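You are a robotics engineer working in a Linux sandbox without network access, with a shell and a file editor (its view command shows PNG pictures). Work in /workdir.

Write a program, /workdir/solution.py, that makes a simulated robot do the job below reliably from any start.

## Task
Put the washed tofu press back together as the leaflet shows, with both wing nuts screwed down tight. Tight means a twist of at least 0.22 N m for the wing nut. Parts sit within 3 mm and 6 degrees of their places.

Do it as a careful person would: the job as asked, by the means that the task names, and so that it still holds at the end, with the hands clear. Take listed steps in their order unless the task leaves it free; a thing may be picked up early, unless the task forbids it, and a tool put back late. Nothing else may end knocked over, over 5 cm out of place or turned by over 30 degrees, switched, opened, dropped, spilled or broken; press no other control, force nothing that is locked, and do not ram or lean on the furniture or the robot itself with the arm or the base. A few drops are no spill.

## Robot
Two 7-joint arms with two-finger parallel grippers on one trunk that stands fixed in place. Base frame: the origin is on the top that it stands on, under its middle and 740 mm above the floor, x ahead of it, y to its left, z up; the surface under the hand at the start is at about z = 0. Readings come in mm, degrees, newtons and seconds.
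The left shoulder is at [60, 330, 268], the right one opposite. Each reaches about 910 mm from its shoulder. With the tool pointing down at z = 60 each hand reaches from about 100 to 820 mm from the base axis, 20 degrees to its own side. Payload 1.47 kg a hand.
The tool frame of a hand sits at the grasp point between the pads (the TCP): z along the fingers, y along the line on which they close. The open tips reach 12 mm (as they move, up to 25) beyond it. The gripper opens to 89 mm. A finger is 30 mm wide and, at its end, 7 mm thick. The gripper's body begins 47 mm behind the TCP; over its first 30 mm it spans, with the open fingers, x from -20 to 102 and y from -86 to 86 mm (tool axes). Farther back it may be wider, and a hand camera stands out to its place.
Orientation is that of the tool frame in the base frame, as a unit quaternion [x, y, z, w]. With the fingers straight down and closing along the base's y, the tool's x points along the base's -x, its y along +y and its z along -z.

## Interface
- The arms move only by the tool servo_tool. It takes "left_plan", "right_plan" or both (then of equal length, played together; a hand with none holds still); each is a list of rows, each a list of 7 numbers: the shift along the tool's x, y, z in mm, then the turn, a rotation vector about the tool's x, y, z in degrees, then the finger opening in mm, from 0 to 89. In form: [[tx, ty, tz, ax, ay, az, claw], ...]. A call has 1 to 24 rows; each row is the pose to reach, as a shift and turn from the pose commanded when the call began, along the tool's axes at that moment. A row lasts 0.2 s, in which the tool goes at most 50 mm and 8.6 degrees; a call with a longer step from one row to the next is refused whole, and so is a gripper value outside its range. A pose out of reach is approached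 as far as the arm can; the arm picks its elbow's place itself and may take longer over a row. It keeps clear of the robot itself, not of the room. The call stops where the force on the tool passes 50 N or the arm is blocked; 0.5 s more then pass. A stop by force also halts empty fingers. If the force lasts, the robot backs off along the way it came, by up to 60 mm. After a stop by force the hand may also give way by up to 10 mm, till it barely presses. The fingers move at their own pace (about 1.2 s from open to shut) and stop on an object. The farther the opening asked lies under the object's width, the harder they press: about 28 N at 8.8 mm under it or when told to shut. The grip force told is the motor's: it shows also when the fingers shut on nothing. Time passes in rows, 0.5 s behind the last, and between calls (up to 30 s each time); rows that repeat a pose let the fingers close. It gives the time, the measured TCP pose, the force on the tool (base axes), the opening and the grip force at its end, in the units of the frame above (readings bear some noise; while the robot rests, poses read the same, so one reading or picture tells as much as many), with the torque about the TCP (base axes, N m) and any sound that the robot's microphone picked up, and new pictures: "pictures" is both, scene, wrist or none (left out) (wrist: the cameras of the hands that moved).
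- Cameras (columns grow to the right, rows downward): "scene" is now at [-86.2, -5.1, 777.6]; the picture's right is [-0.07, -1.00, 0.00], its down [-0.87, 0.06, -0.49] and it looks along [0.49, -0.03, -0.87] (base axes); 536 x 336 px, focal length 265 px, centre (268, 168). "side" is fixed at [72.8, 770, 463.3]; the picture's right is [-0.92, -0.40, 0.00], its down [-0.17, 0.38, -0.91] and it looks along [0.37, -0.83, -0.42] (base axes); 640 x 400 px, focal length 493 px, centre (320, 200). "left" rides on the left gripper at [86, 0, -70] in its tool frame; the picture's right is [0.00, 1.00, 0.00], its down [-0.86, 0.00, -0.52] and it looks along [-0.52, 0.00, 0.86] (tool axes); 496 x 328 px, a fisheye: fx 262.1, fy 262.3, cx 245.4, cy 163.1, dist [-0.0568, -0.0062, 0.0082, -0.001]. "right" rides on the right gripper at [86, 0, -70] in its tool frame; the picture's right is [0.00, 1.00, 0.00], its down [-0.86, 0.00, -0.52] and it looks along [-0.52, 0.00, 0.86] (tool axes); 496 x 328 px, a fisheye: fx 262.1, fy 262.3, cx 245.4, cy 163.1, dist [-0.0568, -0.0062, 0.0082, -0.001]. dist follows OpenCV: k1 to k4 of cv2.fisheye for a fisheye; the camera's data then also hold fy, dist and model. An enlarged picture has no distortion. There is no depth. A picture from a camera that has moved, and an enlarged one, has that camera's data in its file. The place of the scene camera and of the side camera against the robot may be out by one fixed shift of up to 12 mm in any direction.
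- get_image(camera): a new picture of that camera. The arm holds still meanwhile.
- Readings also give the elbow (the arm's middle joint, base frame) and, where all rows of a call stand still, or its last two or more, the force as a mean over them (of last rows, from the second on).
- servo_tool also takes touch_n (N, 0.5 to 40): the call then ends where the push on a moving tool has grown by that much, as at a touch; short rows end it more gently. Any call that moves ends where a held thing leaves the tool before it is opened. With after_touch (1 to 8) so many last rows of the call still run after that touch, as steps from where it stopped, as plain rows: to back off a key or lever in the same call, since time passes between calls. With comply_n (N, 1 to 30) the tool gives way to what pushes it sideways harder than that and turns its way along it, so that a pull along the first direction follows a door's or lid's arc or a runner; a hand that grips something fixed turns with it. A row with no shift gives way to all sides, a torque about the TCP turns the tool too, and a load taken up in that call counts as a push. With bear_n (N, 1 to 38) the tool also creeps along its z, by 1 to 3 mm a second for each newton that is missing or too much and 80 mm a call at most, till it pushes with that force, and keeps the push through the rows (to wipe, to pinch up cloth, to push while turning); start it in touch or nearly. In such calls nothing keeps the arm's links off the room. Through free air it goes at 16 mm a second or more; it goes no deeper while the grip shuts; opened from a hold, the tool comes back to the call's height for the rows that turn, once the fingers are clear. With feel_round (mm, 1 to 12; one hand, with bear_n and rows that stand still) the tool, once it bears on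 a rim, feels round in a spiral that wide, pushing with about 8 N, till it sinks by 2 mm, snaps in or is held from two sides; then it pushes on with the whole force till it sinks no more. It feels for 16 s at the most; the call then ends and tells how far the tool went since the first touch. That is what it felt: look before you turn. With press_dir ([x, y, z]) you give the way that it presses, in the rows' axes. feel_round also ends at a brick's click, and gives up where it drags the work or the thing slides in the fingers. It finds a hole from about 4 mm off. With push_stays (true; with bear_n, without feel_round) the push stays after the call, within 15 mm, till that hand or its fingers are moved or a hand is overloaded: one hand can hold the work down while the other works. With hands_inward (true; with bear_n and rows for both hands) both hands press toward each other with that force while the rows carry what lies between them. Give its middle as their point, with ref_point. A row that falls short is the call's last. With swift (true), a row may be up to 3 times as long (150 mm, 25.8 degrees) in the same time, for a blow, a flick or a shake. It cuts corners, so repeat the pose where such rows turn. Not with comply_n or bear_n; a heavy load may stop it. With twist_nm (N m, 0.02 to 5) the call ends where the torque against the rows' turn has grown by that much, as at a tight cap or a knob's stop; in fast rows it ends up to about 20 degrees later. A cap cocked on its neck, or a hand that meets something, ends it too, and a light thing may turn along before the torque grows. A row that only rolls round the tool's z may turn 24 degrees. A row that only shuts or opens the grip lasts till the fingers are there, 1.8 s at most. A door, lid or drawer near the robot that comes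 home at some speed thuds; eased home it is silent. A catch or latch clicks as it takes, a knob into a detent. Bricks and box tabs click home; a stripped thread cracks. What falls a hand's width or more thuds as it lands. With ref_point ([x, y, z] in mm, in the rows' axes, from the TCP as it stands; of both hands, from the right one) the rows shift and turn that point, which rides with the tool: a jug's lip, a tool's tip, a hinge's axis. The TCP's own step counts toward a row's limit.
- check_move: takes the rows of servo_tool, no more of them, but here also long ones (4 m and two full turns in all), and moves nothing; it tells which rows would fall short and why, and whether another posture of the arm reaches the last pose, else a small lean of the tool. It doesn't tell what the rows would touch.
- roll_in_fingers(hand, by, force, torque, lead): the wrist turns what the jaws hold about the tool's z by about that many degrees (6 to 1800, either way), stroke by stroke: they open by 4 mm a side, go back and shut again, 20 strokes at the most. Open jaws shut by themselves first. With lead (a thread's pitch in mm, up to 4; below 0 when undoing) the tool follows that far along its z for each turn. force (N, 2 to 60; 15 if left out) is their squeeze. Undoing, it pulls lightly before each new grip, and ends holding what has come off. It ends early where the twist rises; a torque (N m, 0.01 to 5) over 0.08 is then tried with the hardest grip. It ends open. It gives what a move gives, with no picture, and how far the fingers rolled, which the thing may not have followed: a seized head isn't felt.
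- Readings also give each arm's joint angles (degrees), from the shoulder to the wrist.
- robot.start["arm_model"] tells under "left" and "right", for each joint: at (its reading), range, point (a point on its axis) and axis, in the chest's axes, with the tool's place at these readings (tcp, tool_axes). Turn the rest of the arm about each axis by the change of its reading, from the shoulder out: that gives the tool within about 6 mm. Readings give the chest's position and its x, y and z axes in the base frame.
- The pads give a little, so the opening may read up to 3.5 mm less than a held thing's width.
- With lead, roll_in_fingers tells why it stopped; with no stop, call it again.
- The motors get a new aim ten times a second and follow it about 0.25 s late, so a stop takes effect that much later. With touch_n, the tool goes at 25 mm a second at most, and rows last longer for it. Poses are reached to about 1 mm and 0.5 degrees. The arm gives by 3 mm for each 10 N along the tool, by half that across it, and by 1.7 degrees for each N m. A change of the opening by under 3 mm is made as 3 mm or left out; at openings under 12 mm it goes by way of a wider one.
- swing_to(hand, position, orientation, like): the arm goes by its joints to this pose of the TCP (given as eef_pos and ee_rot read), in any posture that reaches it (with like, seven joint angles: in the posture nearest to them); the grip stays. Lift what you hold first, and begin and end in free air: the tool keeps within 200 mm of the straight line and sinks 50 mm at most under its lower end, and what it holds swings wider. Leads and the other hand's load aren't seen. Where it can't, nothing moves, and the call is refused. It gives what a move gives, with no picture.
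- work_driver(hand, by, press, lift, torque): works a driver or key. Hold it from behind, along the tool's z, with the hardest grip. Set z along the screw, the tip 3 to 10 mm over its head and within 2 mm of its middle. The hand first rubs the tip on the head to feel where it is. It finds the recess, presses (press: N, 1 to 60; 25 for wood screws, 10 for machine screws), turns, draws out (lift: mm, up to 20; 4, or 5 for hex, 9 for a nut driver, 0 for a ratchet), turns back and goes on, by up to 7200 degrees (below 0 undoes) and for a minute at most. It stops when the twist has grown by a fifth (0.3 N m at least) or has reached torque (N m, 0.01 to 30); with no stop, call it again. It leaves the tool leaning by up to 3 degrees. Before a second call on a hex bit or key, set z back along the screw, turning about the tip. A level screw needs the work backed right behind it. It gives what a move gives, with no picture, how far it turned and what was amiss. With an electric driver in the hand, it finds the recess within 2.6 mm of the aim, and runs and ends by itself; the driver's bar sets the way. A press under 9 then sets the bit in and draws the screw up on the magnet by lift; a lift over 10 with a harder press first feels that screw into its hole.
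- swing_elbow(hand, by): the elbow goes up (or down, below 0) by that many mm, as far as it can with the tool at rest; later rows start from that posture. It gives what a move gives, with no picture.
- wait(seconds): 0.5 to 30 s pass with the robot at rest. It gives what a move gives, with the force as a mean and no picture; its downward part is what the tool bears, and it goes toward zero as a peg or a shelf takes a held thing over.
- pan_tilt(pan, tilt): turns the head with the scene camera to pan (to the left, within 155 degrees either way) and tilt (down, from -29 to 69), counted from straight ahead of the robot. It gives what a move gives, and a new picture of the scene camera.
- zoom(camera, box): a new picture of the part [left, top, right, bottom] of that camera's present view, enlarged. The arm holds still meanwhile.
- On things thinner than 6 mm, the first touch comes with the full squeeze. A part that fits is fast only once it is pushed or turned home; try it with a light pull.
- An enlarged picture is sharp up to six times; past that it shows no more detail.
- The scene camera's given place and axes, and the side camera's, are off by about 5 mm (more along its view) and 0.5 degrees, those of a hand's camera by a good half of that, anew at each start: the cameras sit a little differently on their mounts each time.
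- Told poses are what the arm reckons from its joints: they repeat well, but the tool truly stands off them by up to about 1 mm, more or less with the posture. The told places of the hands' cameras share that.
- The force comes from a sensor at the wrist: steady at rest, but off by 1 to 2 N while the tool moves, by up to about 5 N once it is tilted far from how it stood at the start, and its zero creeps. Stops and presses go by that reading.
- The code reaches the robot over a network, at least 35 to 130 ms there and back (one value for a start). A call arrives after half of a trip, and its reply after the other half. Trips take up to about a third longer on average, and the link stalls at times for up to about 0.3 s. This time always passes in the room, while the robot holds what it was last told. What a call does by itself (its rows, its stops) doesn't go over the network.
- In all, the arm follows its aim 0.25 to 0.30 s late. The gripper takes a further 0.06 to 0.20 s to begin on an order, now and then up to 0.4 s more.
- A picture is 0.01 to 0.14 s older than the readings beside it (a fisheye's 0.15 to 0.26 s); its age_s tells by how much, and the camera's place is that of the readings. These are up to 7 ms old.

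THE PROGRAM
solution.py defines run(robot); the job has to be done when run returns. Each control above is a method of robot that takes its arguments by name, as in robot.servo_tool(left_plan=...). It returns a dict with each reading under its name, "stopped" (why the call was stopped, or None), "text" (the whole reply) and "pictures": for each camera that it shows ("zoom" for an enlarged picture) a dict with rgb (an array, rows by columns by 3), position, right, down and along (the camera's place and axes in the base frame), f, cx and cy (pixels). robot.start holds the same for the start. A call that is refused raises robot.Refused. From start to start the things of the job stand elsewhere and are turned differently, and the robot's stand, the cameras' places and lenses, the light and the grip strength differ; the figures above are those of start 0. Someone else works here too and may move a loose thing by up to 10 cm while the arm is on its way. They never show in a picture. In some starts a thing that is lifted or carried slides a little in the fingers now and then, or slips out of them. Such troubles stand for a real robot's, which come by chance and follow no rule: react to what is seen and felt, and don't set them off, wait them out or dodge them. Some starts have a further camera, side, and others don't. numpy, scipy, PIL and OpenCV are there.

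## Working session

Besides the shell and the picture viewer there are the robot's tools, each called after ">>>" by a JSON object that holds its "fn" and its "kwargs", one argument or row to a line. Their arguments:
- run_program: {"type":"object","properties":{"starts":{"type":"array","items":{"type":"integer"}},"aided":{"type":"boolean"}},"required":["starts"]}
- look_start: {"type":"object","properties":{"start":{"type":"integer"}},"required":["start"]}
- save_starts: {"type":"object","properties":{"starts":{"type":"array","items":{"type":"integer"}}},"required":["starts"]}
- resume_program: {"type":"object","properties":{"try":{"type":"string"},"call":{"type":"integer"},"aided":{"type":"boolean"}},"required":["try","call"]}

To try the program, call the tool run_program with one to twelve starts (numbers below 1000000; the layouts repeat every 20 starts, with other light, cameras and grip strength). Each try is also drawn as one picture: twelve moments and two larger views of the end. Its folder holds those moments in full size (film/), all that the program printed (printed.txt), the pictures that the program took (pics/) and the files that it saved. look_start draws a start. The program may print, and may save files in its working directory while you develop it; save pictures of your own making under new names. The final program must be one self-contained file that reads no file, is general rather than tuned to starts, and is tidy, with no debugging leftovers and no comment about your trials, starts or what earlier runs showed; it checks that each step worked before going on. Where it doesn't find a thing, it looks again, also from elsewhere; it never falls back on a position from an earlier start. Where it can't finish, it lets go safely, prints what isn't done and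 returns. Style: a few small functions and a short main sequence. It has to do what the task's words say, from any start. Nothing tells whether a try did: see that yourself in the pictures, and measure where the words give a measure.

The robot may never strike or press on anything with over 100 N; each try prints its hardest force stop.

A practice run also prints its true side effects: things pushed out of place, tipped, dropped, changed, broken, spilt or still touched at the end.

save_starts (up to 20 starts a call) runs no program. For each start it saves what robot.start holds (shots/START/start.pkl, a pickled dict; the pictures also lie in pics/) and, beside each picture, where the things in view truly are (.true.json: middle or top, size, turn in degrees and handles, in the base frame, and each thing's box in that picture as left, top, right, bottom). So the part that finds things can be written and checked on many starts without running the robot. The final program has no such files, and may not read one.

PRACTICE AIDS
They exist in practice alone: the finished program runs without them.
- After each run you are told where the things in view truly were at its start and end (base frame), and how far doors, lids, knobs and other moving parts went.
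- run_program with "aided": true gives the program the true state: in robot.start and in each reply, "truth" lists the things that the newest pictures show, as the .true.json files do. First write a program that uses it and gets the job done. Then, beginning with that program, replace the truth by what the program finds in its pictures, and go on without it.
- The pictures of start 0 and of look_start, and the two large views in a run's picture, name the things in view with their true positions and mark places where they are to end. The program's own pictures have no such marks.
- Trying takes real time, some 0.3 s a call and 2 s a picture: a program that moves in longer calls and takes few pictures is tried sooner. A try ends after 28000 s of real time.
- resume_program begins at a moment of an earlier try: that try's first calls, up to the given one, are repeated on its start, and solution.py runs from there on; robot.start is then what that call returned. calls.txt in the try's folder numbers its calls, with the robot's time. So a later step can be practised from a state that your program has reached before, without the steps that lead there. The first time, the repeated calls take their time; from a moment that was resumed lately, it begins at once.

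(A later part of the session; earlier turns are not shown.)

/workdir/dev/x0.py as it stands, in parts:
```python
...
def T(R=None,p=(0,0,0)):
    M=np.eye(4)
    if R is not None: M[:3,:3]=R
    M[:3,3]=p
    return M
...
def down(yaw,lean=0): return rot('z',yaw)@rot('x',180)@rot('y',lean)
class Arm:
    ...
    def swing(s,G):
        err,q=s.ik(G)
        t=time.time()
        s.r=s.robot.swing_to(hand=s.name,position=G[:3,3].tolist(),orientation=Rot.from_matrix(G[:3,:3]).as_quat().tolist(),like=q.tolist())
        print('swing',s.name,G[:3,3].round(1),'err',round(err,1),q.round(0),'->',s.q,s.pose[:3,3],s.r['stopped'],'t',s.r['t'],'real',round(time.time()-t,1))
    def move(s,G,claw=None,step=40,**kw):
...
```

```bash
cd /workdir; head -30 runs/007_start0/printed.txt | cut -c1-200;  sed -n 31,32p runs/007_start0/printed.txt | cut -c1-900
```

```text
s [399.8, 149.9, 250.0] [399.36 149.39 250.12] [ 0.03 -0.05 -0.17] [-0.3, -0.1, 0.0] 4.2
w [399.8, 149.8, 250.2] [399.37 149.34 250.31] [ 0.02 -0.06 -0.21] [-0.1, 0.0, 0.0] 6.0
[0, 0, 0] [399.8, 149.8, 250.2] [399.37 149.34 250.31] [ 0.02 -0.06 -0.21] [-0.3, 0.0, 0.1] 7.0
[0.3, 0, 0] [399.8, 149.8, 250.2] [399.37 149.34 250.31] [ 0.02 -0.06 -0.21] [-0.2, 0.0, 0.1] 8.0
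[0.3, 0, 0] [400.9, 149.5, 250.4] [400.38 149.73 250.4 ] [ 0.01 -0.07 -0.21] [-0.2, -0.1, -0.1] 9.0
[0.3, 0, 0] [400.8, 149.5, 250.3] [400.27 149.65 250.31] [ 0.02 -0.06 -0.22] [-0.2, 0.0, -0.2] 10.0
[-0.3, 0, 0] [400.8, 149.5, 250.3] [400.27 149.65 250.31] [ 0.02 -0.06 -0.22] [-0.2, -0.1, 0.0] 11.1
[-0.3, 0, 0] [400.8, 149.5, 250.3] [400.27 149.65 250.31] [ 0.02 -0.06 -0.22] [-0.4, 0.0, -0.1] 12.2
[-0.3, 0, 0] [399.5, 149.7, 250.2] [399.36 149.37 250.23] [ 0.04 -0.05 -0.21] [-0.3, 0.2, 0.0] 13.2
[0, 0.3, 0] [399.6, 149.7, 250.3] [399.46 149.34 250.33] [ 0.03 -0.05 -0.2 ] [-0.3, 0.1, 0.0] 14.3
[0, 0.3, 0] [399.6, 149.7, 250.3] [399.46 149.35 250.33] [ 0.03 -0.05 -0.21] [-0.2, 0.0, 0.1] 15.3
[0, 0.3, 0] [399.6, 149.3, 250.2] [399.37 148.4  250.42] [ 0.04 -0.05 -0.24] [-0.2, -0.2, 0.1] 16.4
[0, -0.3, 0] [399.7, 149.8, 250.2] [399.55 149.64 250.34] [ 0.03 -0.04 -0.2 ] [-0.2, -0.2, 0.1] 17.6
[0, -0.3, 0] [399.7, 149.7, 250.2] [399.56 149.56 250.33] [ 0.03 -0.05 -0.22] [0.0, 0.0, 0.2] 18.7
[0, -0.3, 0] [399.7, 149.7, 250.2] [399.46 149.57 250.33] [ 0.03 -0.05 -0.22] [-0.1, -0.2, 0.1] 19.7
[0, 0, 10] [400.0, 149.6, 239.9] [399.56 149.51 239.92] [ 0.04 -0.05 -0.24] [0.0, 0.0, 0.0] 20.8
[0, 0, 10] [399.9, 149.5, 229.7] [399.54 149.46 230.05] [ 0.03 -0.03 -0.22] [-0.1, -0.1, 0.1] 21.8
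[0, 0, 10] [399.9, 150.6, 220.2] [399.24 150.03 220.05] [ 0.01 -0.03 -0.21] [-0.3, 0.1, 0.2] 22.8
[0, 0, 10] [400.2, 149.8, 210.1] [399.56 149.44 210.03] [ 0.02 -0.05 -0.21] [-0.2, 0.1, 0.1] 23.9
[0, 0, -10] [400.4, 149.7, 220.1] [400.07 149.82 219.92] [ 0.02 -0.05 -0.2 ] [0.0, 0.2, -0.3] 24.9
[0, 0, -10] [399.8, 150.4, 230.4] [399.29 149.73 230.19] [ 0.02 -0.07 -0.21] [-0.2, 0.0, 0.0] 26.0
[0, 0, 0.2] [400.1, 150.4, 230.0] [399.36 149.74 230.02] [ 0.02 -0.05 -0.21] [-0.2, 0.0, -0.2] 27.0
[0, 0, 0.2] [400.1, 150.4, 230.1] [399.36 149.74 230.02] [ 0.02 -0.05 -0.21] [-0.2, 0.0, -0.1] 28.2
[0, 0, 0.2] [400.1, 150.4, 230.0] [399.57 149.7  230.02] [ 0.01 -0.06 -0.72] [-0.1, -0.2, -0.3] 29.3
[0, 0, -0.2] [400.1, 150.3, 230.0] [399.57 149.71 229.92] [ 0.02 -0.06 -0.72] [-0.2, 0.0, -0.2] 30.3
[0, 0, -0.2] [400.1, 150.3, 230.0] [399.28 150.05 229.9 ] [ 0.02 -0.07 -0.22] [0.0, -0.2, -0.1] 31.3
[0, 0, -0.2] [400.1, 150.3, 230.0] [399.28 150.04 229.9 ] [ 0.02 -0.06 -0.21] [-0.1, -0.1, -0.2] 32.4
[0.2, 0, 0] [400.1, 150.4, 230.0] [399.28 150.05 229.9 ] [ 0.02 -0.06 -0.22] [0.0, -0.2, -0.1] 33.4
[0.2, 0, 0] [400.1, 150.3, 230.0] [399.28 150.05 229.91] [ 0.02 -0.06 -0.22] [0.1, -0.2, 0.0] 34.4
{'stopped': None, 'text': 'left hand would fall short: row 1, 2 (row 1: joint 2, 4 at its end (1 is at the shoulder); short by 55.0 mm and 0.0 degrees; no clear posture reaches the last pose from here
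{'stopped': None, 'text': 'every row is in reach', 'every row is in reach': '', 'pictures': {}}
{'stopped': None, 'text': "t: 36.2\nleft_eef_pos: [400.1, 150.4, 230.0]\nleft_ee_rot: [1.0, -0.002, 0.001, -0.001]\nleft_force: [0.1, -0.2, -0.1]\nleft_mean force: [-0.05, -0.14, -0.13]\nleft_wrist_torque: [0.03, 0.01, 0.0]\nleft_finger_gap: 88.9\nleft_finger_force: 0.0\nleft_joint angles: [28.2, -16.3, -0.2, 133.4, -0.2, 62.9, 27.9]\nleft_elbow: [31.7, 345.1, 564.0]\nright_eef_pos: [426.6, -178.1, 266.2]\nright_ee_rot: [-0.001, 1.0, 0.001, -0.001]\nright_force: [-0.1, 0.0, 0.0]\nright_mean force: [0.04, -0.06, 0.02]\nright_wrist_torque: [0.01, -0.01, 0.0]\nright_finger_gap: 88.9\nright_finger_force: 0.2\nright_joint angles: [82.1, -26.1, -51.0, 125.6, -20.8, 72.7, -139.5]\nright_elbow: [86.9, -434.1, 545.8]\nleft joints allow a turn about the tool's z of: [210.0, -150.0]\nchest position: [0.1, 0.1, 267.9]\nchest axes: [[1.0, 0.0, 0.0], [0.0, 1.0, 0.0], [0.0, 0.0, 1.0]]\nhead pan, tilt: 
```

```bash
cd /workdir
cat dev/x0.py - > solution.py <<'E'
def run(robot):
    L=Arm(robot,'left'); R=Arm(robot,'right')
    for a,g in ((L,1),(R,-1)):
        p=a.pose; p[0,3]=min(p[0,3],400); p[2,3]=max(p[2,3],300); a.move(p)
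        a.swing(T(down(80*g),[60+400*np.cos(np.radians(80)),g*(330+400*np.sin(np.radians(80))),280]))
    r=robot.pan_tilt(pan=0,tilt=62); p=r['pictures']['scene']
    X=(np.array([(x,y,0) for x in (0,680) for y in (-640,660)])-p['position'])@np.array([p['right'],p['down'],p['along']]).T
    uv=X[:,:2]/X[:,2:]*p['f']+[p['cx'],p['cy']]
    lo=np.clip(uv.min(0),0,[536,336]); hi=np.clip(uv.max(0),0,[536,336]); lo[1]=max(0,lo[1]-45)
    xs=np.linspace(lo[0],hi[0],5); ys=np.linspace(lo[1],hi[1],4)
    tiles=[robot.zoom(camera='scene',box=[float(v) for v in (xs[i],ys[j],xs[i+1],ys[j+1])])['pictures']['zoom'] for i in range(4) for j in range(3)]
    hand=[]
    for a,g,pt in ((L,1,(230,400,0)),(R,-1,(340,-330,0))):
        a.swing(T(down(30*g),[pt[0]+130,pt[1]+g*70,300]))
        robot.wait(seconds=.5)
        hand.append([robot.zoom(camera=a.name,box=b)['pictures']['zoom'] for b in ([70,10,426,300],[124,60,372,246])])
    pickle.dump((p,tiles,hand),open('survey.pkl','wb'))
E
sed -i 's/^        print(.swing.*$/        if s.r["stopped"]: print("stopped",s.r["stopped"])/; s/^        print(.move.*$/        pass/' solution.py
```

```text
(no output)
```

>>> {"fn": "run_program", "kwargs": {
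  "starts": [0,1,2,4,6,9,11,13,15,16]
}}

```text
start 0: the program ran to its end; ended at 21 s after 25 calls; force stops 0; side effects: none; picture: runs/008_start0/film.png
truly, at the start (base frame, mm): tofu press base middle [351.0, -34.0, 68.0], turned 34.0 degrees; slotted floor middle [187.0, 252.0, 11.0], turned 85.0 degrees; long side wall middle [363.0, 275.0, 38.0], turned -92.0 degrees; short end wall middle [292.0, -261.0, 36.0], turned 0.0 degrees; long side wall middle [443.0, 272.0, 38.0], turned -92.0 degrees; short end wall middle [292.0, -326.0, 36.0], turned 0.0 degrees; pressing lid middle [382.0, -452.0, 41.0], turned -103.0 degrees; cross bar middle [484.0, -462.0, 20.0], turned 77.0 degrees; wing nut middle [172.0, 116.0, 9.0], turned 171.0 degrees; wing nut middle [246.0, -458.0, 17.0], turned 178.0 degrees; tofu press leaflet middle [622.0, -40.0, 133.0], turned -90.0 degrees; second tofu press board middle [357.0, -357.0, 9.0], turned -90.0 degrees; first tofu press board middle [348.0, 276.0, 9.0], turned -92.0 degrees
truly, at the end (base frame, mm): tofu press base middle [351.0, -34.0, 68.0], turned 34.0 degrees; slotted floor middle [187.0, 252.0, 11.0], turned 85.0 degrees; long side wall middle [363.0, 275.0, 38.0], turned -92.0 degrees; short end wall middle [292.0, -261.0, 36.0], turned 0.0 degrees; long side wall middle [443.0, 272.0, 38.0], turned -92.0 degrees; short end wall middle [292.0, -326.0, 36.0], turned 0.0 degrees; pressing lid middle [382.0, -452.0, 41.0], turned -103.0 degrees; cross bar middle [484.0, -462.0, 20.0], turned 77.0 degrees; wing nut middle [172.0, 116.0, 9.0], turned 171.0 degrees; wing nut middle [246.0, -458.0, 17.0], turned 178.0 degrees; second tofu press board middle [357.0, -357.0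, 9.0], turned -90.0 degrees; first tofu press board middle [348.0, 276.0, 9.0], turned -92.0 degrees; tofu press leaflet middle [622.0, -40.0, 133.0], turned -90.0 degrees

start 1: the program ran to its end; ended at 19 s after 25 calls; force stops 0; side effects: none; picture: runs/008_start1/film.png
truly, at the start (base frame, mm): tofu press base middle [289.0, 123.0, 68.0], turned -8.0 degrees; slotted floor middle [197.0, 496.0, 14.0], turned 169.0 degrees; long side wall middle [371.0, 396.0, 38.0], turned -96.0 degrees; short end wall middle [256.0, -146.0, 36.0], turned 10.0 degrees; long side wall middle [451.0, 388.0, 38.0], turned -96.0 degrees; short end wall middle [267.0, -210.0, 36.0], turned 10.0 degrees; pressing lid middle [353.0, -338.0, 41.0], turned -68.0 degrees; cross bar middle [407.0, -102.0, 20.0], turned 130.0 degrees; wing nut middle [200.0, 403.0, 9.0], turned -27.0 degrees; wing nut middle [264.0, -361.0, 17.0], turned 5.0 degrees; tofu press leaflet middle [630.0, 45.0, 133.0], turned -90.0 degrees; first tofu press board middle [357.0, 398.0, 9.0], turned -96.0 degrees; second tofu press board middle [336.0, -228.0, 9.0], turned -80.0 degrees
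truly, at the end (base frame, mm): tofu press base middle [289.0, 123.0, 68.0], turned -8.0 degrees; slotted floor middle [197.0, 496.0, 14.0], turned 169.0 degrees; long side wall middle [371.0, 396.0, 38.0], turned -96.0 degrees; short end wall middle [256.0, -146.0, 36.0], turned 10.0 degrees; long side wall middle [451.0, 388.0, 38.0], turned -96.0 degrees; short end wall middle [267.0, -210.0, 36.0], turned 10.0 degrees; pressing lid middle [353.0, -338.0, 41.0], turned -68.0 degrees; cross bar middle [407.0, -102.0, 20.0], turned 130.0 degrees; wing nut middle [200.0, 403.0, 9.0], turned -27.0 degrees; wing nut middle [264.0, -361.0, 17.0], turned 5.0 degrees; first tofu press board middle [357.0, 398.0, 9.0], turned -96.0 degrees; second tofu press board middle [336.0, -228.0, 9.0], turned -80.0 degrees

start 2: the program ran to its end; ended at 19 s after 25 calls; force stops 0; side effects: none; picture: runs/008_start2/film.png
truly, at the start (base frame, mm): tofu press base middle [297.0, -13.0, 68.0], turned 158.0 degrees; slotted floor middle [246.0, 369.0, 19.0], turned -98.0 degrees; long side wall middle [338.0, 267.0, 38.0], turned -87.0 degrees; short end wall middle [220.0, -220.0, 36.0], turned 13.0 degrees; long side wall middle [418.0, 271.0, 38.0], turned -87.0 degrees; short end wall middle [234.0, -284.0, 36.0], turned 13.0 degrees; pressing lid middle [342.0, -368.0, 41.0], turned 113.0 degrees; cross bar middle [413.0, -274.0, 24.0], turned -77.0 degrees; wing nut middle [57.0, 227.0, 9.0], turned -156.0 degrees; wing nut middle [226.0, -350.0, 17.0], turned -30.0 degrees; tofu press leaflet middle [585.0, 10.0, 133.0], turned -90.0 degrees; first tofu press board middle [323.0, 266.0, 9.0], turned -87.0 degrees; second tofu press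 board middle [304.0, -298.0, 9.0], turned -77.0 degrees
truly, at the end (base frame, mm): tofu press base middle [297.0, -13.0, 68.0], turned 158.0 degrees; slotted floor middle [246.0, 369.0, 19.0], turned -98.0 degrees; long side wall middle [338.0, 267.0, 38.0], turned -87.0 degrees; short end wall middle [220.0, -220.0, 36.0], turned 13.0 degrees; long side wall middle [418.0, 271.0, 38.0], turned -87.0 degrees; short end wall middle [234.0, -284.0, 36.0], turned 13.0 degrees; pressing lid middle [342.0, -368.0, 41.0], turned 113.0 degrees; cross bar middle [413.0, -274.0, 24.0], turned -77.0 degrees; wing nut middle [57.0, 227.0, 9.0], turned -156.0 degrees; wing nut middle [226.0, -350.0, 17.0], turned -30.0 degrees; second tofu press board middle [304.0, -298.0, 9.0], turned -77.0 degrees; first tofu press board middle [323.0, 266.0, 9.0], turned -87.0 degrees

start 4: the program ran to its end; ended at 18 s after 25 calls; force stops 0; side effects: none; picture: runs/008_start4/film.png
truly, at the start (base frame, mm): tofu press base middle [246.0, 120.0, 68.0], turned -3.0 degrees; slotted floor middle [172.0, 516.0, 17.0], turned -175.0 degrees; long side wall middle [326.0, 417.0, 38.0], turned -89.0 degrees; short end wall middle [213.0, -127.0, 36.0], turned 12.0 degrees; long side wall middle [406.0, 418.0, 38.0], turned -89.0 degrees; short end wall middle [226.0, -191.0, 36.0], turned 12.0 degrees; pressing lid middle [302.0, -236.0, 41.0], turned 20.0 degrees; cross bar middle [405.0, -185.0, 24.0], turned -78.0 degrees; wing nut middle [192.0, 292.0, 17.0], turned 78.0 degrees; wing nut middle [238.0, -325.0, 17.0], turned 58.0 degrees; tofu press leaflet middle [582.0, 116.0, 133.0], turned -92.0 degrees; first tofu press board middle [311.0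, 416.0, 9.0], turned -89.0 degrees; second tofu press board middle [296.0, -207.0, 9.0], turned -78.0 degrees
truly, at the end (base frame, mm): tofu press base middle [246.0, 120.0, 68.0], turned -3.0 degrees; slotted floor middle [172.0, 516.0, 17.0], turned -175.0 degrees; long side wall middle [326.0, 417.0, 38.0], turned -89.0 degrees; short end wall middle [213.0, -127.0, 36.0], turned 12.0 degrees; long side wall middle [406.0, 418.0, 38.0], turned -89.0 degrees; short end wall middle [226.0, -191.0, 36.0], turned 12.0 degrees; pressing lid middle [302.0, -236.0, 41.0], turned 20.0 degrees; cross bar middle [405.0, -185.0, 24.0], turned -78.0 degrees; wing nut middle [192.0, 292.0, 17.0], turned 78.0 degrees; wing nut middle [238.0, -325.0, 17.0], turned 58.0 degrees; first tofu press board middle [311.0, 416.0, 9.0], turned -89.0 degrees; second tofu press board middle [296.0, -207.0, 9.0], turned -78.0 degrees

start 6: the program ran to its end; ended at 19 s after 25 calls; force stops 0; side effects: none; picture: runs/008_start6/film.png
truly, at the start (base frame, mm): tofu press base middle [277.0, 52.0, 68.0], turned 156.0 degrees; slotted floor middle [223.0, 389.0, 17.0], turned 43.0 degrees; long side wall middle [368.0, 348.0, 38.0], turned -93.0 degrees; short end wall middle [281.0, -126.0, 36.0], turned -3.0 degrees; long side wall middle [448.0, 343.0, 38.0], turned -93.0 degrees; short end wall middle [277.0, -191.0, 36.0], turned -3.0 degrees; pressing lid middle [353.0, -346.0, 41.0], turned -101.0 degrees; cross bar middle [452.0, -232.0, 24.0], turned -93.0 degrees; wing nut middle [174.0, 276.0, 9.0], turned -161.0 degrees; wing nut middle [241.0, -335.0, 17.0], turned -145.0 degrees; tofu press leaflet middle [623.0, 61.0, 133.0],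 turned -90.0 degrees; second tofu press board middle [340.0, -225.0, 9.0], turned -93.0 degrees; first tofu press board middle [353.0, 349.0, 9.0], turned -93.0 degrees
truly, at the end (base frame, mm): tofu press base middle [277.0, 52.0, 68.0], turned 156.0 degrees; slotted floor middle [223.0, 389.0, 17.0], turned 43.0 degrees; long side wall middle [368.0, 348.0, 38.0], turned -93.0 degrees; short end wall middle [281.0, -126.0, 36.0], turned -3.0 degrees; long side wall middle [448.0, 343.0, 38.0], turned -93.0 degrees; short end wall middle [277.0, -191.0, 36.0], turned -3.0 degrees; pressing lid middle [353.0, -346.0, 41.0], turned -101.0 degrees; cross bar middle [452.0, -232.0, 24.0], turned -93.0 degrees; wing nut middle [174.0, 276.0, 9.0], turned -161.0 degrees; wing nut middle [241.0, -335.0, 17.0], turned -145.0 degrees; first tofu press board middle [353.0, 349.0, 9.0], turned -93.0 degrees; second tofu press board middle [340.0, -225.0, 9.0], turned -93.0 degrees

start 9: the program ran to its end; ended at 19 s after 25 calls; force stops 0; side effects: none; picture: runs/008_start9/film.png
truly, at the start (base frame, mm): tofu press base middle [256.0, 57.0, 68.0], turned 104.0 degrees; slotted floor middle [254.0, 307.0, 21.0], turned 61.0 degrees; long side wall middle [367.0, 382.0, 38.0], turned -85.0 degrees; short end wall middle [284.0, -157.0, 36.0], turned 3.0 degrees; long side wall middle [447.0, 389.0, 38.0], turned -85.0 degrees; short end wall middle [287.0, -222.0, 36.0], turned 3.0 degrees; pressing lid middle [363.0, -374.0, 41.0], turned -70.0 degrees; cross bar middle [466.0, -242.0, 24.0], turned -87.0 degrees; wing nut middle [213.0, 402.0, 17.0], turned 100.0 degrees; wing nut middle [150.0, -141.0, 9.0], turned -81.0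 degrees; tofu press leaflet middle [619.0, 89.0, 133.0], turned -90.0 degrees; first tofu press board middle [352.0, 381.0, 9.0], turned -85.0 degrees; second tofu press board middle [354.0, -248.0, 9.0], turned -87.0 degrees
truly, at the end (base frame, mm): tofu press base middle [256.0, 57.0, 68.0], turned 104.0 degrees; slotted floor middle [254.0, 307.0, 21.0], turned 61.0 degrees; long side wall middle [367.0, 382.0, 38.0], turned -85.0 degrees; short end wall middle [284.0, -157.0, 36.0], turned 3.0 degrees; long side wall middle [447.0, 389.0, 38.0], turned -85.0 degrees; short end wall middle [287.0, -222.0, 36.0], turned 3.0 degrees; pressing lid middle [363.0, -374.0, 41.0], turned -70.0 degrees; cross bar middle [466.0, -242.0, 24.0], turned -87.0 degrees; wing nut middle [213.0, 402.0, 17.0], turned 100.0 degrees; wing nut middle [150.0, -141.0, 9.0], turned -81.0 degrees; first tofu press board middle [352.0, 381.0, 9.0], turned -85.0 degrees; second tofu press board middle [354.0, -248.0, 9.0], turned -87.0 degrees

start 11: the program ran to its end; ended at 21 s after 25 calls; force stops 0; side effects: none; picture: runs/008_start11/film.png
truly, at the start (base frame, mm): tofu press base middle [345.0, 61.0, 68.0], turned -98.0 degrees; slotted floor middle [219.0, 465.0, 17.0], turned -163.0 degrees; long side wall middle [371.0, 395.0, 38.0], turned -89.0 degrees; short end wall middle [295.0, -140.0, 36.0], turned 0.0 degrees; long side wall middle [451.0, 397.0, 38.0], turned -89.0 degrees; short end wall middle [295.0, -205.0, 36.0], turned 0.0 degrees; pressing lid middle [416.0, -338.0, 41.0], turned -38.0 degrees; cross bar middle [474.0, -137.0, 21.0], turned 99.0 degrees; wing nut middle [201.0, 331.0, 8.0], turned -120.0 degrees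; wing nut middle [283.0, -359.0, 17.0], turned 124.0 degrees; tofu press leaflet middle [635.0, 60.0, 133.0], turned -90.0 degrees; first tofu press board middle [356.0, 395.0, 9.0], turned -89.0 degrees; second tofu press board middle [360.0, -235.0, 9.0], turned -90.0 degrees
truly, at the end (base frame, mm): tofu press base middle [345.0, 61.0, 68.0], turned -98.0 degrees; slotted floor middle [219.0, 465.0, 17.0], turned -163.0 degrees; long side wall middle [371.0, 395.0, 38.0], turned -89.0 degrees; short end wall middle [295.0, -140.0, 36.0], turned 0.0 degrees; long side wall middle [451.0, 397.0, 38.0], turned -89.0 degrees; short end wall middle [295.0, -205.0, 36.0], turned 0.0 degrees; pressing lid middle [416.0, -338.0, 41.0], turned -38.0 degrees; cross bar middle [474.0, -137.0, 21.0], turned 99.0 degrees; wing nut middle [201.0, 331.0, 8.0], turned -120.0 degrees; wing nut middle [283.0, -359.0, 17.0], turned 124.0 degrees; first tofu press board middle [356.0, 395.0, 9.0], turned -89.0 degrees; second tofu press board middle [360.0, -235.0, 9.0], turned -90.0 degrees

start 13: the program ran to its end; ended at 19 s after 25 calls; force stops 0; side effects: none; picture: runs/008_start13/film.png
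truly, at the start (base frame, mm): tofu press base middle [373.0, -41.0, 68.0], turned -134.0 degrees; slotted floor middle [239.0, 220.0, 17.0], turned -113.0 degrees; long side wall middle [386.0, 260.0, 38.0], turned -89.0 degrees; short end wall middle [301.0, -253.0, 36.0], turned -4.0 degrees; long side wall middle [466.0, 261.0, 38.0], turned -89.0 degrees; short end wall middle [296.0, -318.0, 36.0], turned -4.0 degrees; pressing lid middle [397.0, -475.0, 41.0], turned 90.0 degrees; cross bar middle [509.0, -345.0, 16.0], turned -21.0 degrees; wing nut middle [119.0, 221.0, 9.0], turned 101.0 degrees; wing nut middle [237.0, -474.0, 17.0], turned -72.0 degrees; tofu press leaflet middle [635.0, -40.0, 133.0], turned -90.0 degrees; second tofu press board middle [359.0, -353.0, 9.0], turned -94.0 degrees; first tofu press board middle [371.0, 260.0, 9.0], turned -89.0 degrees
truly, at the end (base frame, mm): tofu press base middle [373.0, -41.0, 68.0], turned -134.0 degrees; slotted floor middle [239.0, 220.0, 17.0], turned -113.0 degrees; long side wall middle [386.0, 260.0, 38.0], turned -89.0 degrees; short end wall middle [301.0, -253.0, 36.0], turned -4.0 degrees; long side wall middle [466.0, 261.0, 38.0], turned -89.0 degrees; short end wall middle [296.0, -318.0, 36.0], turned -4.0 degrees; pressing lid middle [397.0, -475.0, 41.0], turned 90.0 degrees; cross bar middle [509.0, -345.0, 16.0], turned -21.0 degrees; wing nut middle [119.0, 221.0, 9.0], turned 101.0 degrees; wing nut middle [237.0, -474.0, 17.0], turned -72.0 degrees; second tofu press board middle [359.0, -353.0, 9.0], turned -94.0 degrees; first tofu press board middle [371.0, 260.0, 9.0], turned -89.0 degrees; tofu press leaflet middle [635.0, -40.0, 133.0], turned -90.0 degrees

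start 15: the program ran to its end; ended at 20 s after 25 calls; force stops 0; side effects: none; picture: runs/008_start15/film.png
truly, at the start (base frame, mm): tofu press base middle [345.0, 108.0, 68.0], turned -161.0 degrees; slotted floor middle [224.0, 529.0, 16.0], turned 172.0 degrees; long side wall middle [372.0, 435.0, 38.0], turned -101.0 degrees; short end wall middle [279.0, -110.0, 36.0], turned -7.0 degrees; long side wall middle [450.0, 419.0, 38.0], turned -101.0 degrees; short end wall middle [271.0, -175.0, 36.0], turned -7.0 degrees; pressing lid middle [365.0, -272.0, 41.0], turned -97.0 degrees; cross bar middle [443.0, -226.0, 24.0], turned -97.0 degrees; wing nut middle [166.0, 322.0, 9.0], turned 28.0 degrees; wing nut middle [252.0, -287.0, 17.0], turned 151.0 degrees; tofu press leaflet middle [604.0, 39.0, 133.0], turned -90.0 degrees; first tofu press board middle [357.0, 438.0, 9.0], turned -101.0 degrees; second tofu press board middle [332.0, -212.0, 9.0], turned -97.0 degrees
truly, at the end (base frame, mm): tofu press base middle [345.0, 108.0, 68.0], turned -161.0 degrees; slotted floor middle [224.0, 529.0, 16.0], turned 172.0 degrees; long side wall middle [372.0, 435.0, 38.0], turned -101.0 degrees; short end wall middle [279.0, -110.0, 36.0], turned -7.0 degrees; long side wall middle [450.0, 419.0, 38.0], turned -101.0 degrees; short end wall middle [271.0, -175.0, 36.0], turned -7.0 degrees; pressing lid middle [365.0, -272.0, 41.0], turned -97.0 degrees; cross bar middle [443.0, -226.0, 24.0], turned -97.0 degrees; wing nut middle [166.0, 322.0, 9.0], turned 28.0 degrees; wing nut middle [252.0, -287.0, 17.0], turned 151.0 degrees; first tofu press board middle [357.0, 438.0, 9.0], turned -101.0 degrees; second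 tofu press board middle [332.0, -212.0, 9.0], turned -97.0 degrees

start 16: the program ran to its end; ended at 18 s after 25 calls; force stops 0; side effects: none; picture: runs/008_start16/film.png
truly, at the start (base frame, mm): tofu press base middle [325.0, -53.0, 68.0], turned 164.0 degrees; slotted floor middle [240.0, 199.0, 17.0], turned 31.0 degrees; long side wall middle [378.0, 297.0, 38.0], turned -89.0 degrees; short end wall middle [280.0, -286.0, 36.0], turned 3.0 degrees; long side wall middle [458.0, 299.0, 38.0], turned -89.0 degrees; short end wall middle [283.0, -351.0, 36.0], turned 3.0 degrees; pressing lid middle [392.0, -430.0, 41.0], turned -87.0 degrees; cross bar middle [541.0, -412.0, 8.0], turned -87.0 degrees; wing nut middle [90.0, 237.0, 9.0], turned -118.0 degrees; wing nut middle [243.0, -474.0, 17.0], turned 97.0 degrees; first tofu press board middle [363.0, 297.0, 9.0], turned -89.0 degrees; tofu press leaflet middle [632.0, -5.0, 133.0], turned -89.0 degrees; second tofu press board middle [350.0, -377.0, 9.0], turned -87.0 degrees
truly, at the end (base frame, mm): tofu press base middle [325.0, -53.0, 68.0], turned 164.0 degrees; slotted floor middle [240.0, 199.0, 17.0], turned 31.0 degrees; long side wall middle [378.0, 297.0, 38.0], turned -89.0 degrees; short end wall middle [280.0, -286.0, 36.0], turned 3.0 degrees; long side wall middle [458.0, 299.0, 38.0], turned -89.0 degrees; short end wall middle [283.0, -351.0, 36.0], turned 3.0 degrees; pressing lid middle [392.0, -430.0, 41.0], turned -87.0 degrees; cross bar middle [541.0, -412.0, 8.0], turned -87.0 degrees; wing nut middle [90.0, 237.0, 9.0], turned -118.0 degrees; wing nut middle [243.0, -474.0, 17.0], turned 97.0 degrees; second tofu press board middle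 [350.0, -377.0, 9.0], turned -87.0 degrees; first tofu press board middle [363.0, 297.0, 9.0], turned -89.0 degrees
```

```bash
cd /workdir; ls; ls dev; cat dev/p1_geom.py
```

```text
dev
pics
runs
shots
solution.py
start0
tmp
dbg.py
meas.py
mont.py
p1_geom.py
p3_fit.py
parm.py
pk.py
t1.py
t2.py
t3.py
t4.py
x0.py
import itertools

import cv2
import numpy as np
from scipy.optimize import least_squares
from scipy.spatial import ConvexHull
from scipy.spatial.transform import Rotation

# ---------------------------------------------------------------- poses (4 x 4 matrices, mm and degrees)

inv = np.linalg.inv
norm = np.linalg.norm


def shift(x=0.0, y=0.0, z=0.0):
    pose = np.eye(4)
    pose[:3, 3] = x, y, z
    return pose


def twist(six):
    """The pose for a shift and a rotation vector."""
    pose = shift(*six[:3])
    pose[:3, :3] = cv2.Rodrigues(np.radians(np.array(six[3:], float)))[0]
    return pose


def untwist(pose):
    return np.r_[pose[:3, 3], Rotation.from_matrix(pose[:3, :3]).as_rotvec(degrees=True)]


def turn(axis, degrees):
    return twist([0, 0, 0] + [degrees * (axis == name) for name in "xyz"])


def apply(pose, points):
    return np.asarray(points, float) @ pose[:3, :3].T + pose[:3, 3]


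def yaw_of(pose):
    return np.degrees(np.arctan2(pose[1, 0], pose[0, 0]))


def tilt_of(pose):
    return np.degrees(np.arccos(np.clip(pose[2, 2], -1, 1)))


def gap_between(a, b):
    """Distance and angle between two poses."""
    six = untwist(inv(a) @ b)
    return norm(six[:3]), norm(six[3:])


def unit(vectors):
    return vectors / np.maximum(norm(vectors, axis=-1, keepdims=True), 1e-9)


# ---------------------------------------------------------------- shapes

def circle(centre, radius, count=24, plane=(0, 1)):
    angles = np.arange(count) * 2 * np.pi / count
    points = np.tile(np.array(centre, float), (count, 1))
    points[:, plane[0]] += radius * np.cos(angles)
    points[:, plane[1]] += radius * np.sin(angles)
    return points


def rectangle(x, y, z, half_x, half_y):
    return [(x + a * half_x, y + b * half_y, z) for a, b in ((-1, -1), (1, -1), (1, 1), (-1, 1))]


def box_corners(xs, ys, zs):
    return np.array(list(itertools.product(xs, ys, zs)), float)


class Shape:
    """A thing's visible edges, sampled as points with directions, and its convex solids."""

    def __init__(self, spacing=2.0):
        self.spacing = spacing
        self.points, self.ways, self.rods, self.solids = np.zeros((0, 3)), np.zeros((0, 3)), [], []
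        self.corners = np.zeros((0, 3))

    def edge(self, a, b):
        a, b = np.array(a, float), np.array(b, float)
        count = max(1, int(round(norm(b - a) / self.spacing)))
        steps = (np.arange(count)[:, None] + 0.5) / count
        self.points = np.vstack([self.points, a + steps * (b - a)])
        self.ways = np.vstack([self.ways, np.tile(unit(b - a), (count, 1))])

    def loop(self, corners):
        for a, b in zip(corners, np.roll(corners, -1, 0)):
            self.edge(a, b)

    def solid(self, corners):
        corners = np.array(corners, float)
        self.solids.append(np.unique(ConvexHull(corners).equations.round(5), axis=0))
        self.corners = np.vstack([self.corners, corners])

    def block(self, half_x, half_y, low, high):
        foot, top = rectangle(0, 0, low, half_x, half_y), rectangle(0, 0, high, half_x, half_y)
        self.loop(foot)
        self.loop(top)
        for a, b in zip(foot, top):
            self.edge(a, b)
        self.solid(foot + top)

    def rod(self, x, radius, low, high):
        """An upright cylinder, whose outline depends on the view."""
        self.rods.append((x, radius, low, high))
        self.solid(np.vstack([circle((x, 0, z), radius, 12) for z in (low, high)]))

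    def edges_from(self, eye):
        points, ways = [self.points], [self.ways]
        for x, radius, low, high in self.rods:
            to_eye = eye[:2] - (x, 0)
            spread = np.arccos(min(1.0, radius / max(norm(to_eye), 1e-6)))
            heights = np.arange(low + self.spacing / 2, high, self.spacing)
            for angle in np.arctan2(to_eye[1], to_eye[0]) + np.array([-spread, spread]):
                line = np.tile([x + radius * np.cos(angle), radius * np.sin(angle), 0], (len(heights), 1))
                line[:, 2] = heights
                points.append(line)
                ways.append(np.tile([0, 0, 1.0], (len(heights), 1)))
        return np.vstack(points), np.vstack(ways)

    def hides(self, eye, points, margin):
        """Which points lie behind a solid, grown by the margin, as seen from the eye."""
        hidden = np.zeros(len(points), bool)
        for planes in self.solids:
            start = planes[:, :3] @ eye + planes[:, 3] - margin
            rate = (points - eye) @ planes[:, :3].T
            cross = -start / np.where(np.abs(rate) < 1e-9, 1e-9, rate)
            enter = np.where(rate <= -1e-9, cross, 0).max(1)
            leave = np.where(rate > -1e-9, cross, 1).min(1)
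            hidden |= np.maximum(enter, 0) < np.minimum(leave, 1)
        return hidden

    def distance(self, points):
        """A lower bound of each point's distance from the shape; below zero inside it."""
        return np.min([(points @ planes[:, :3].T + planes[:, 3]).max(1) for planes in self.solids], axis=0)
```

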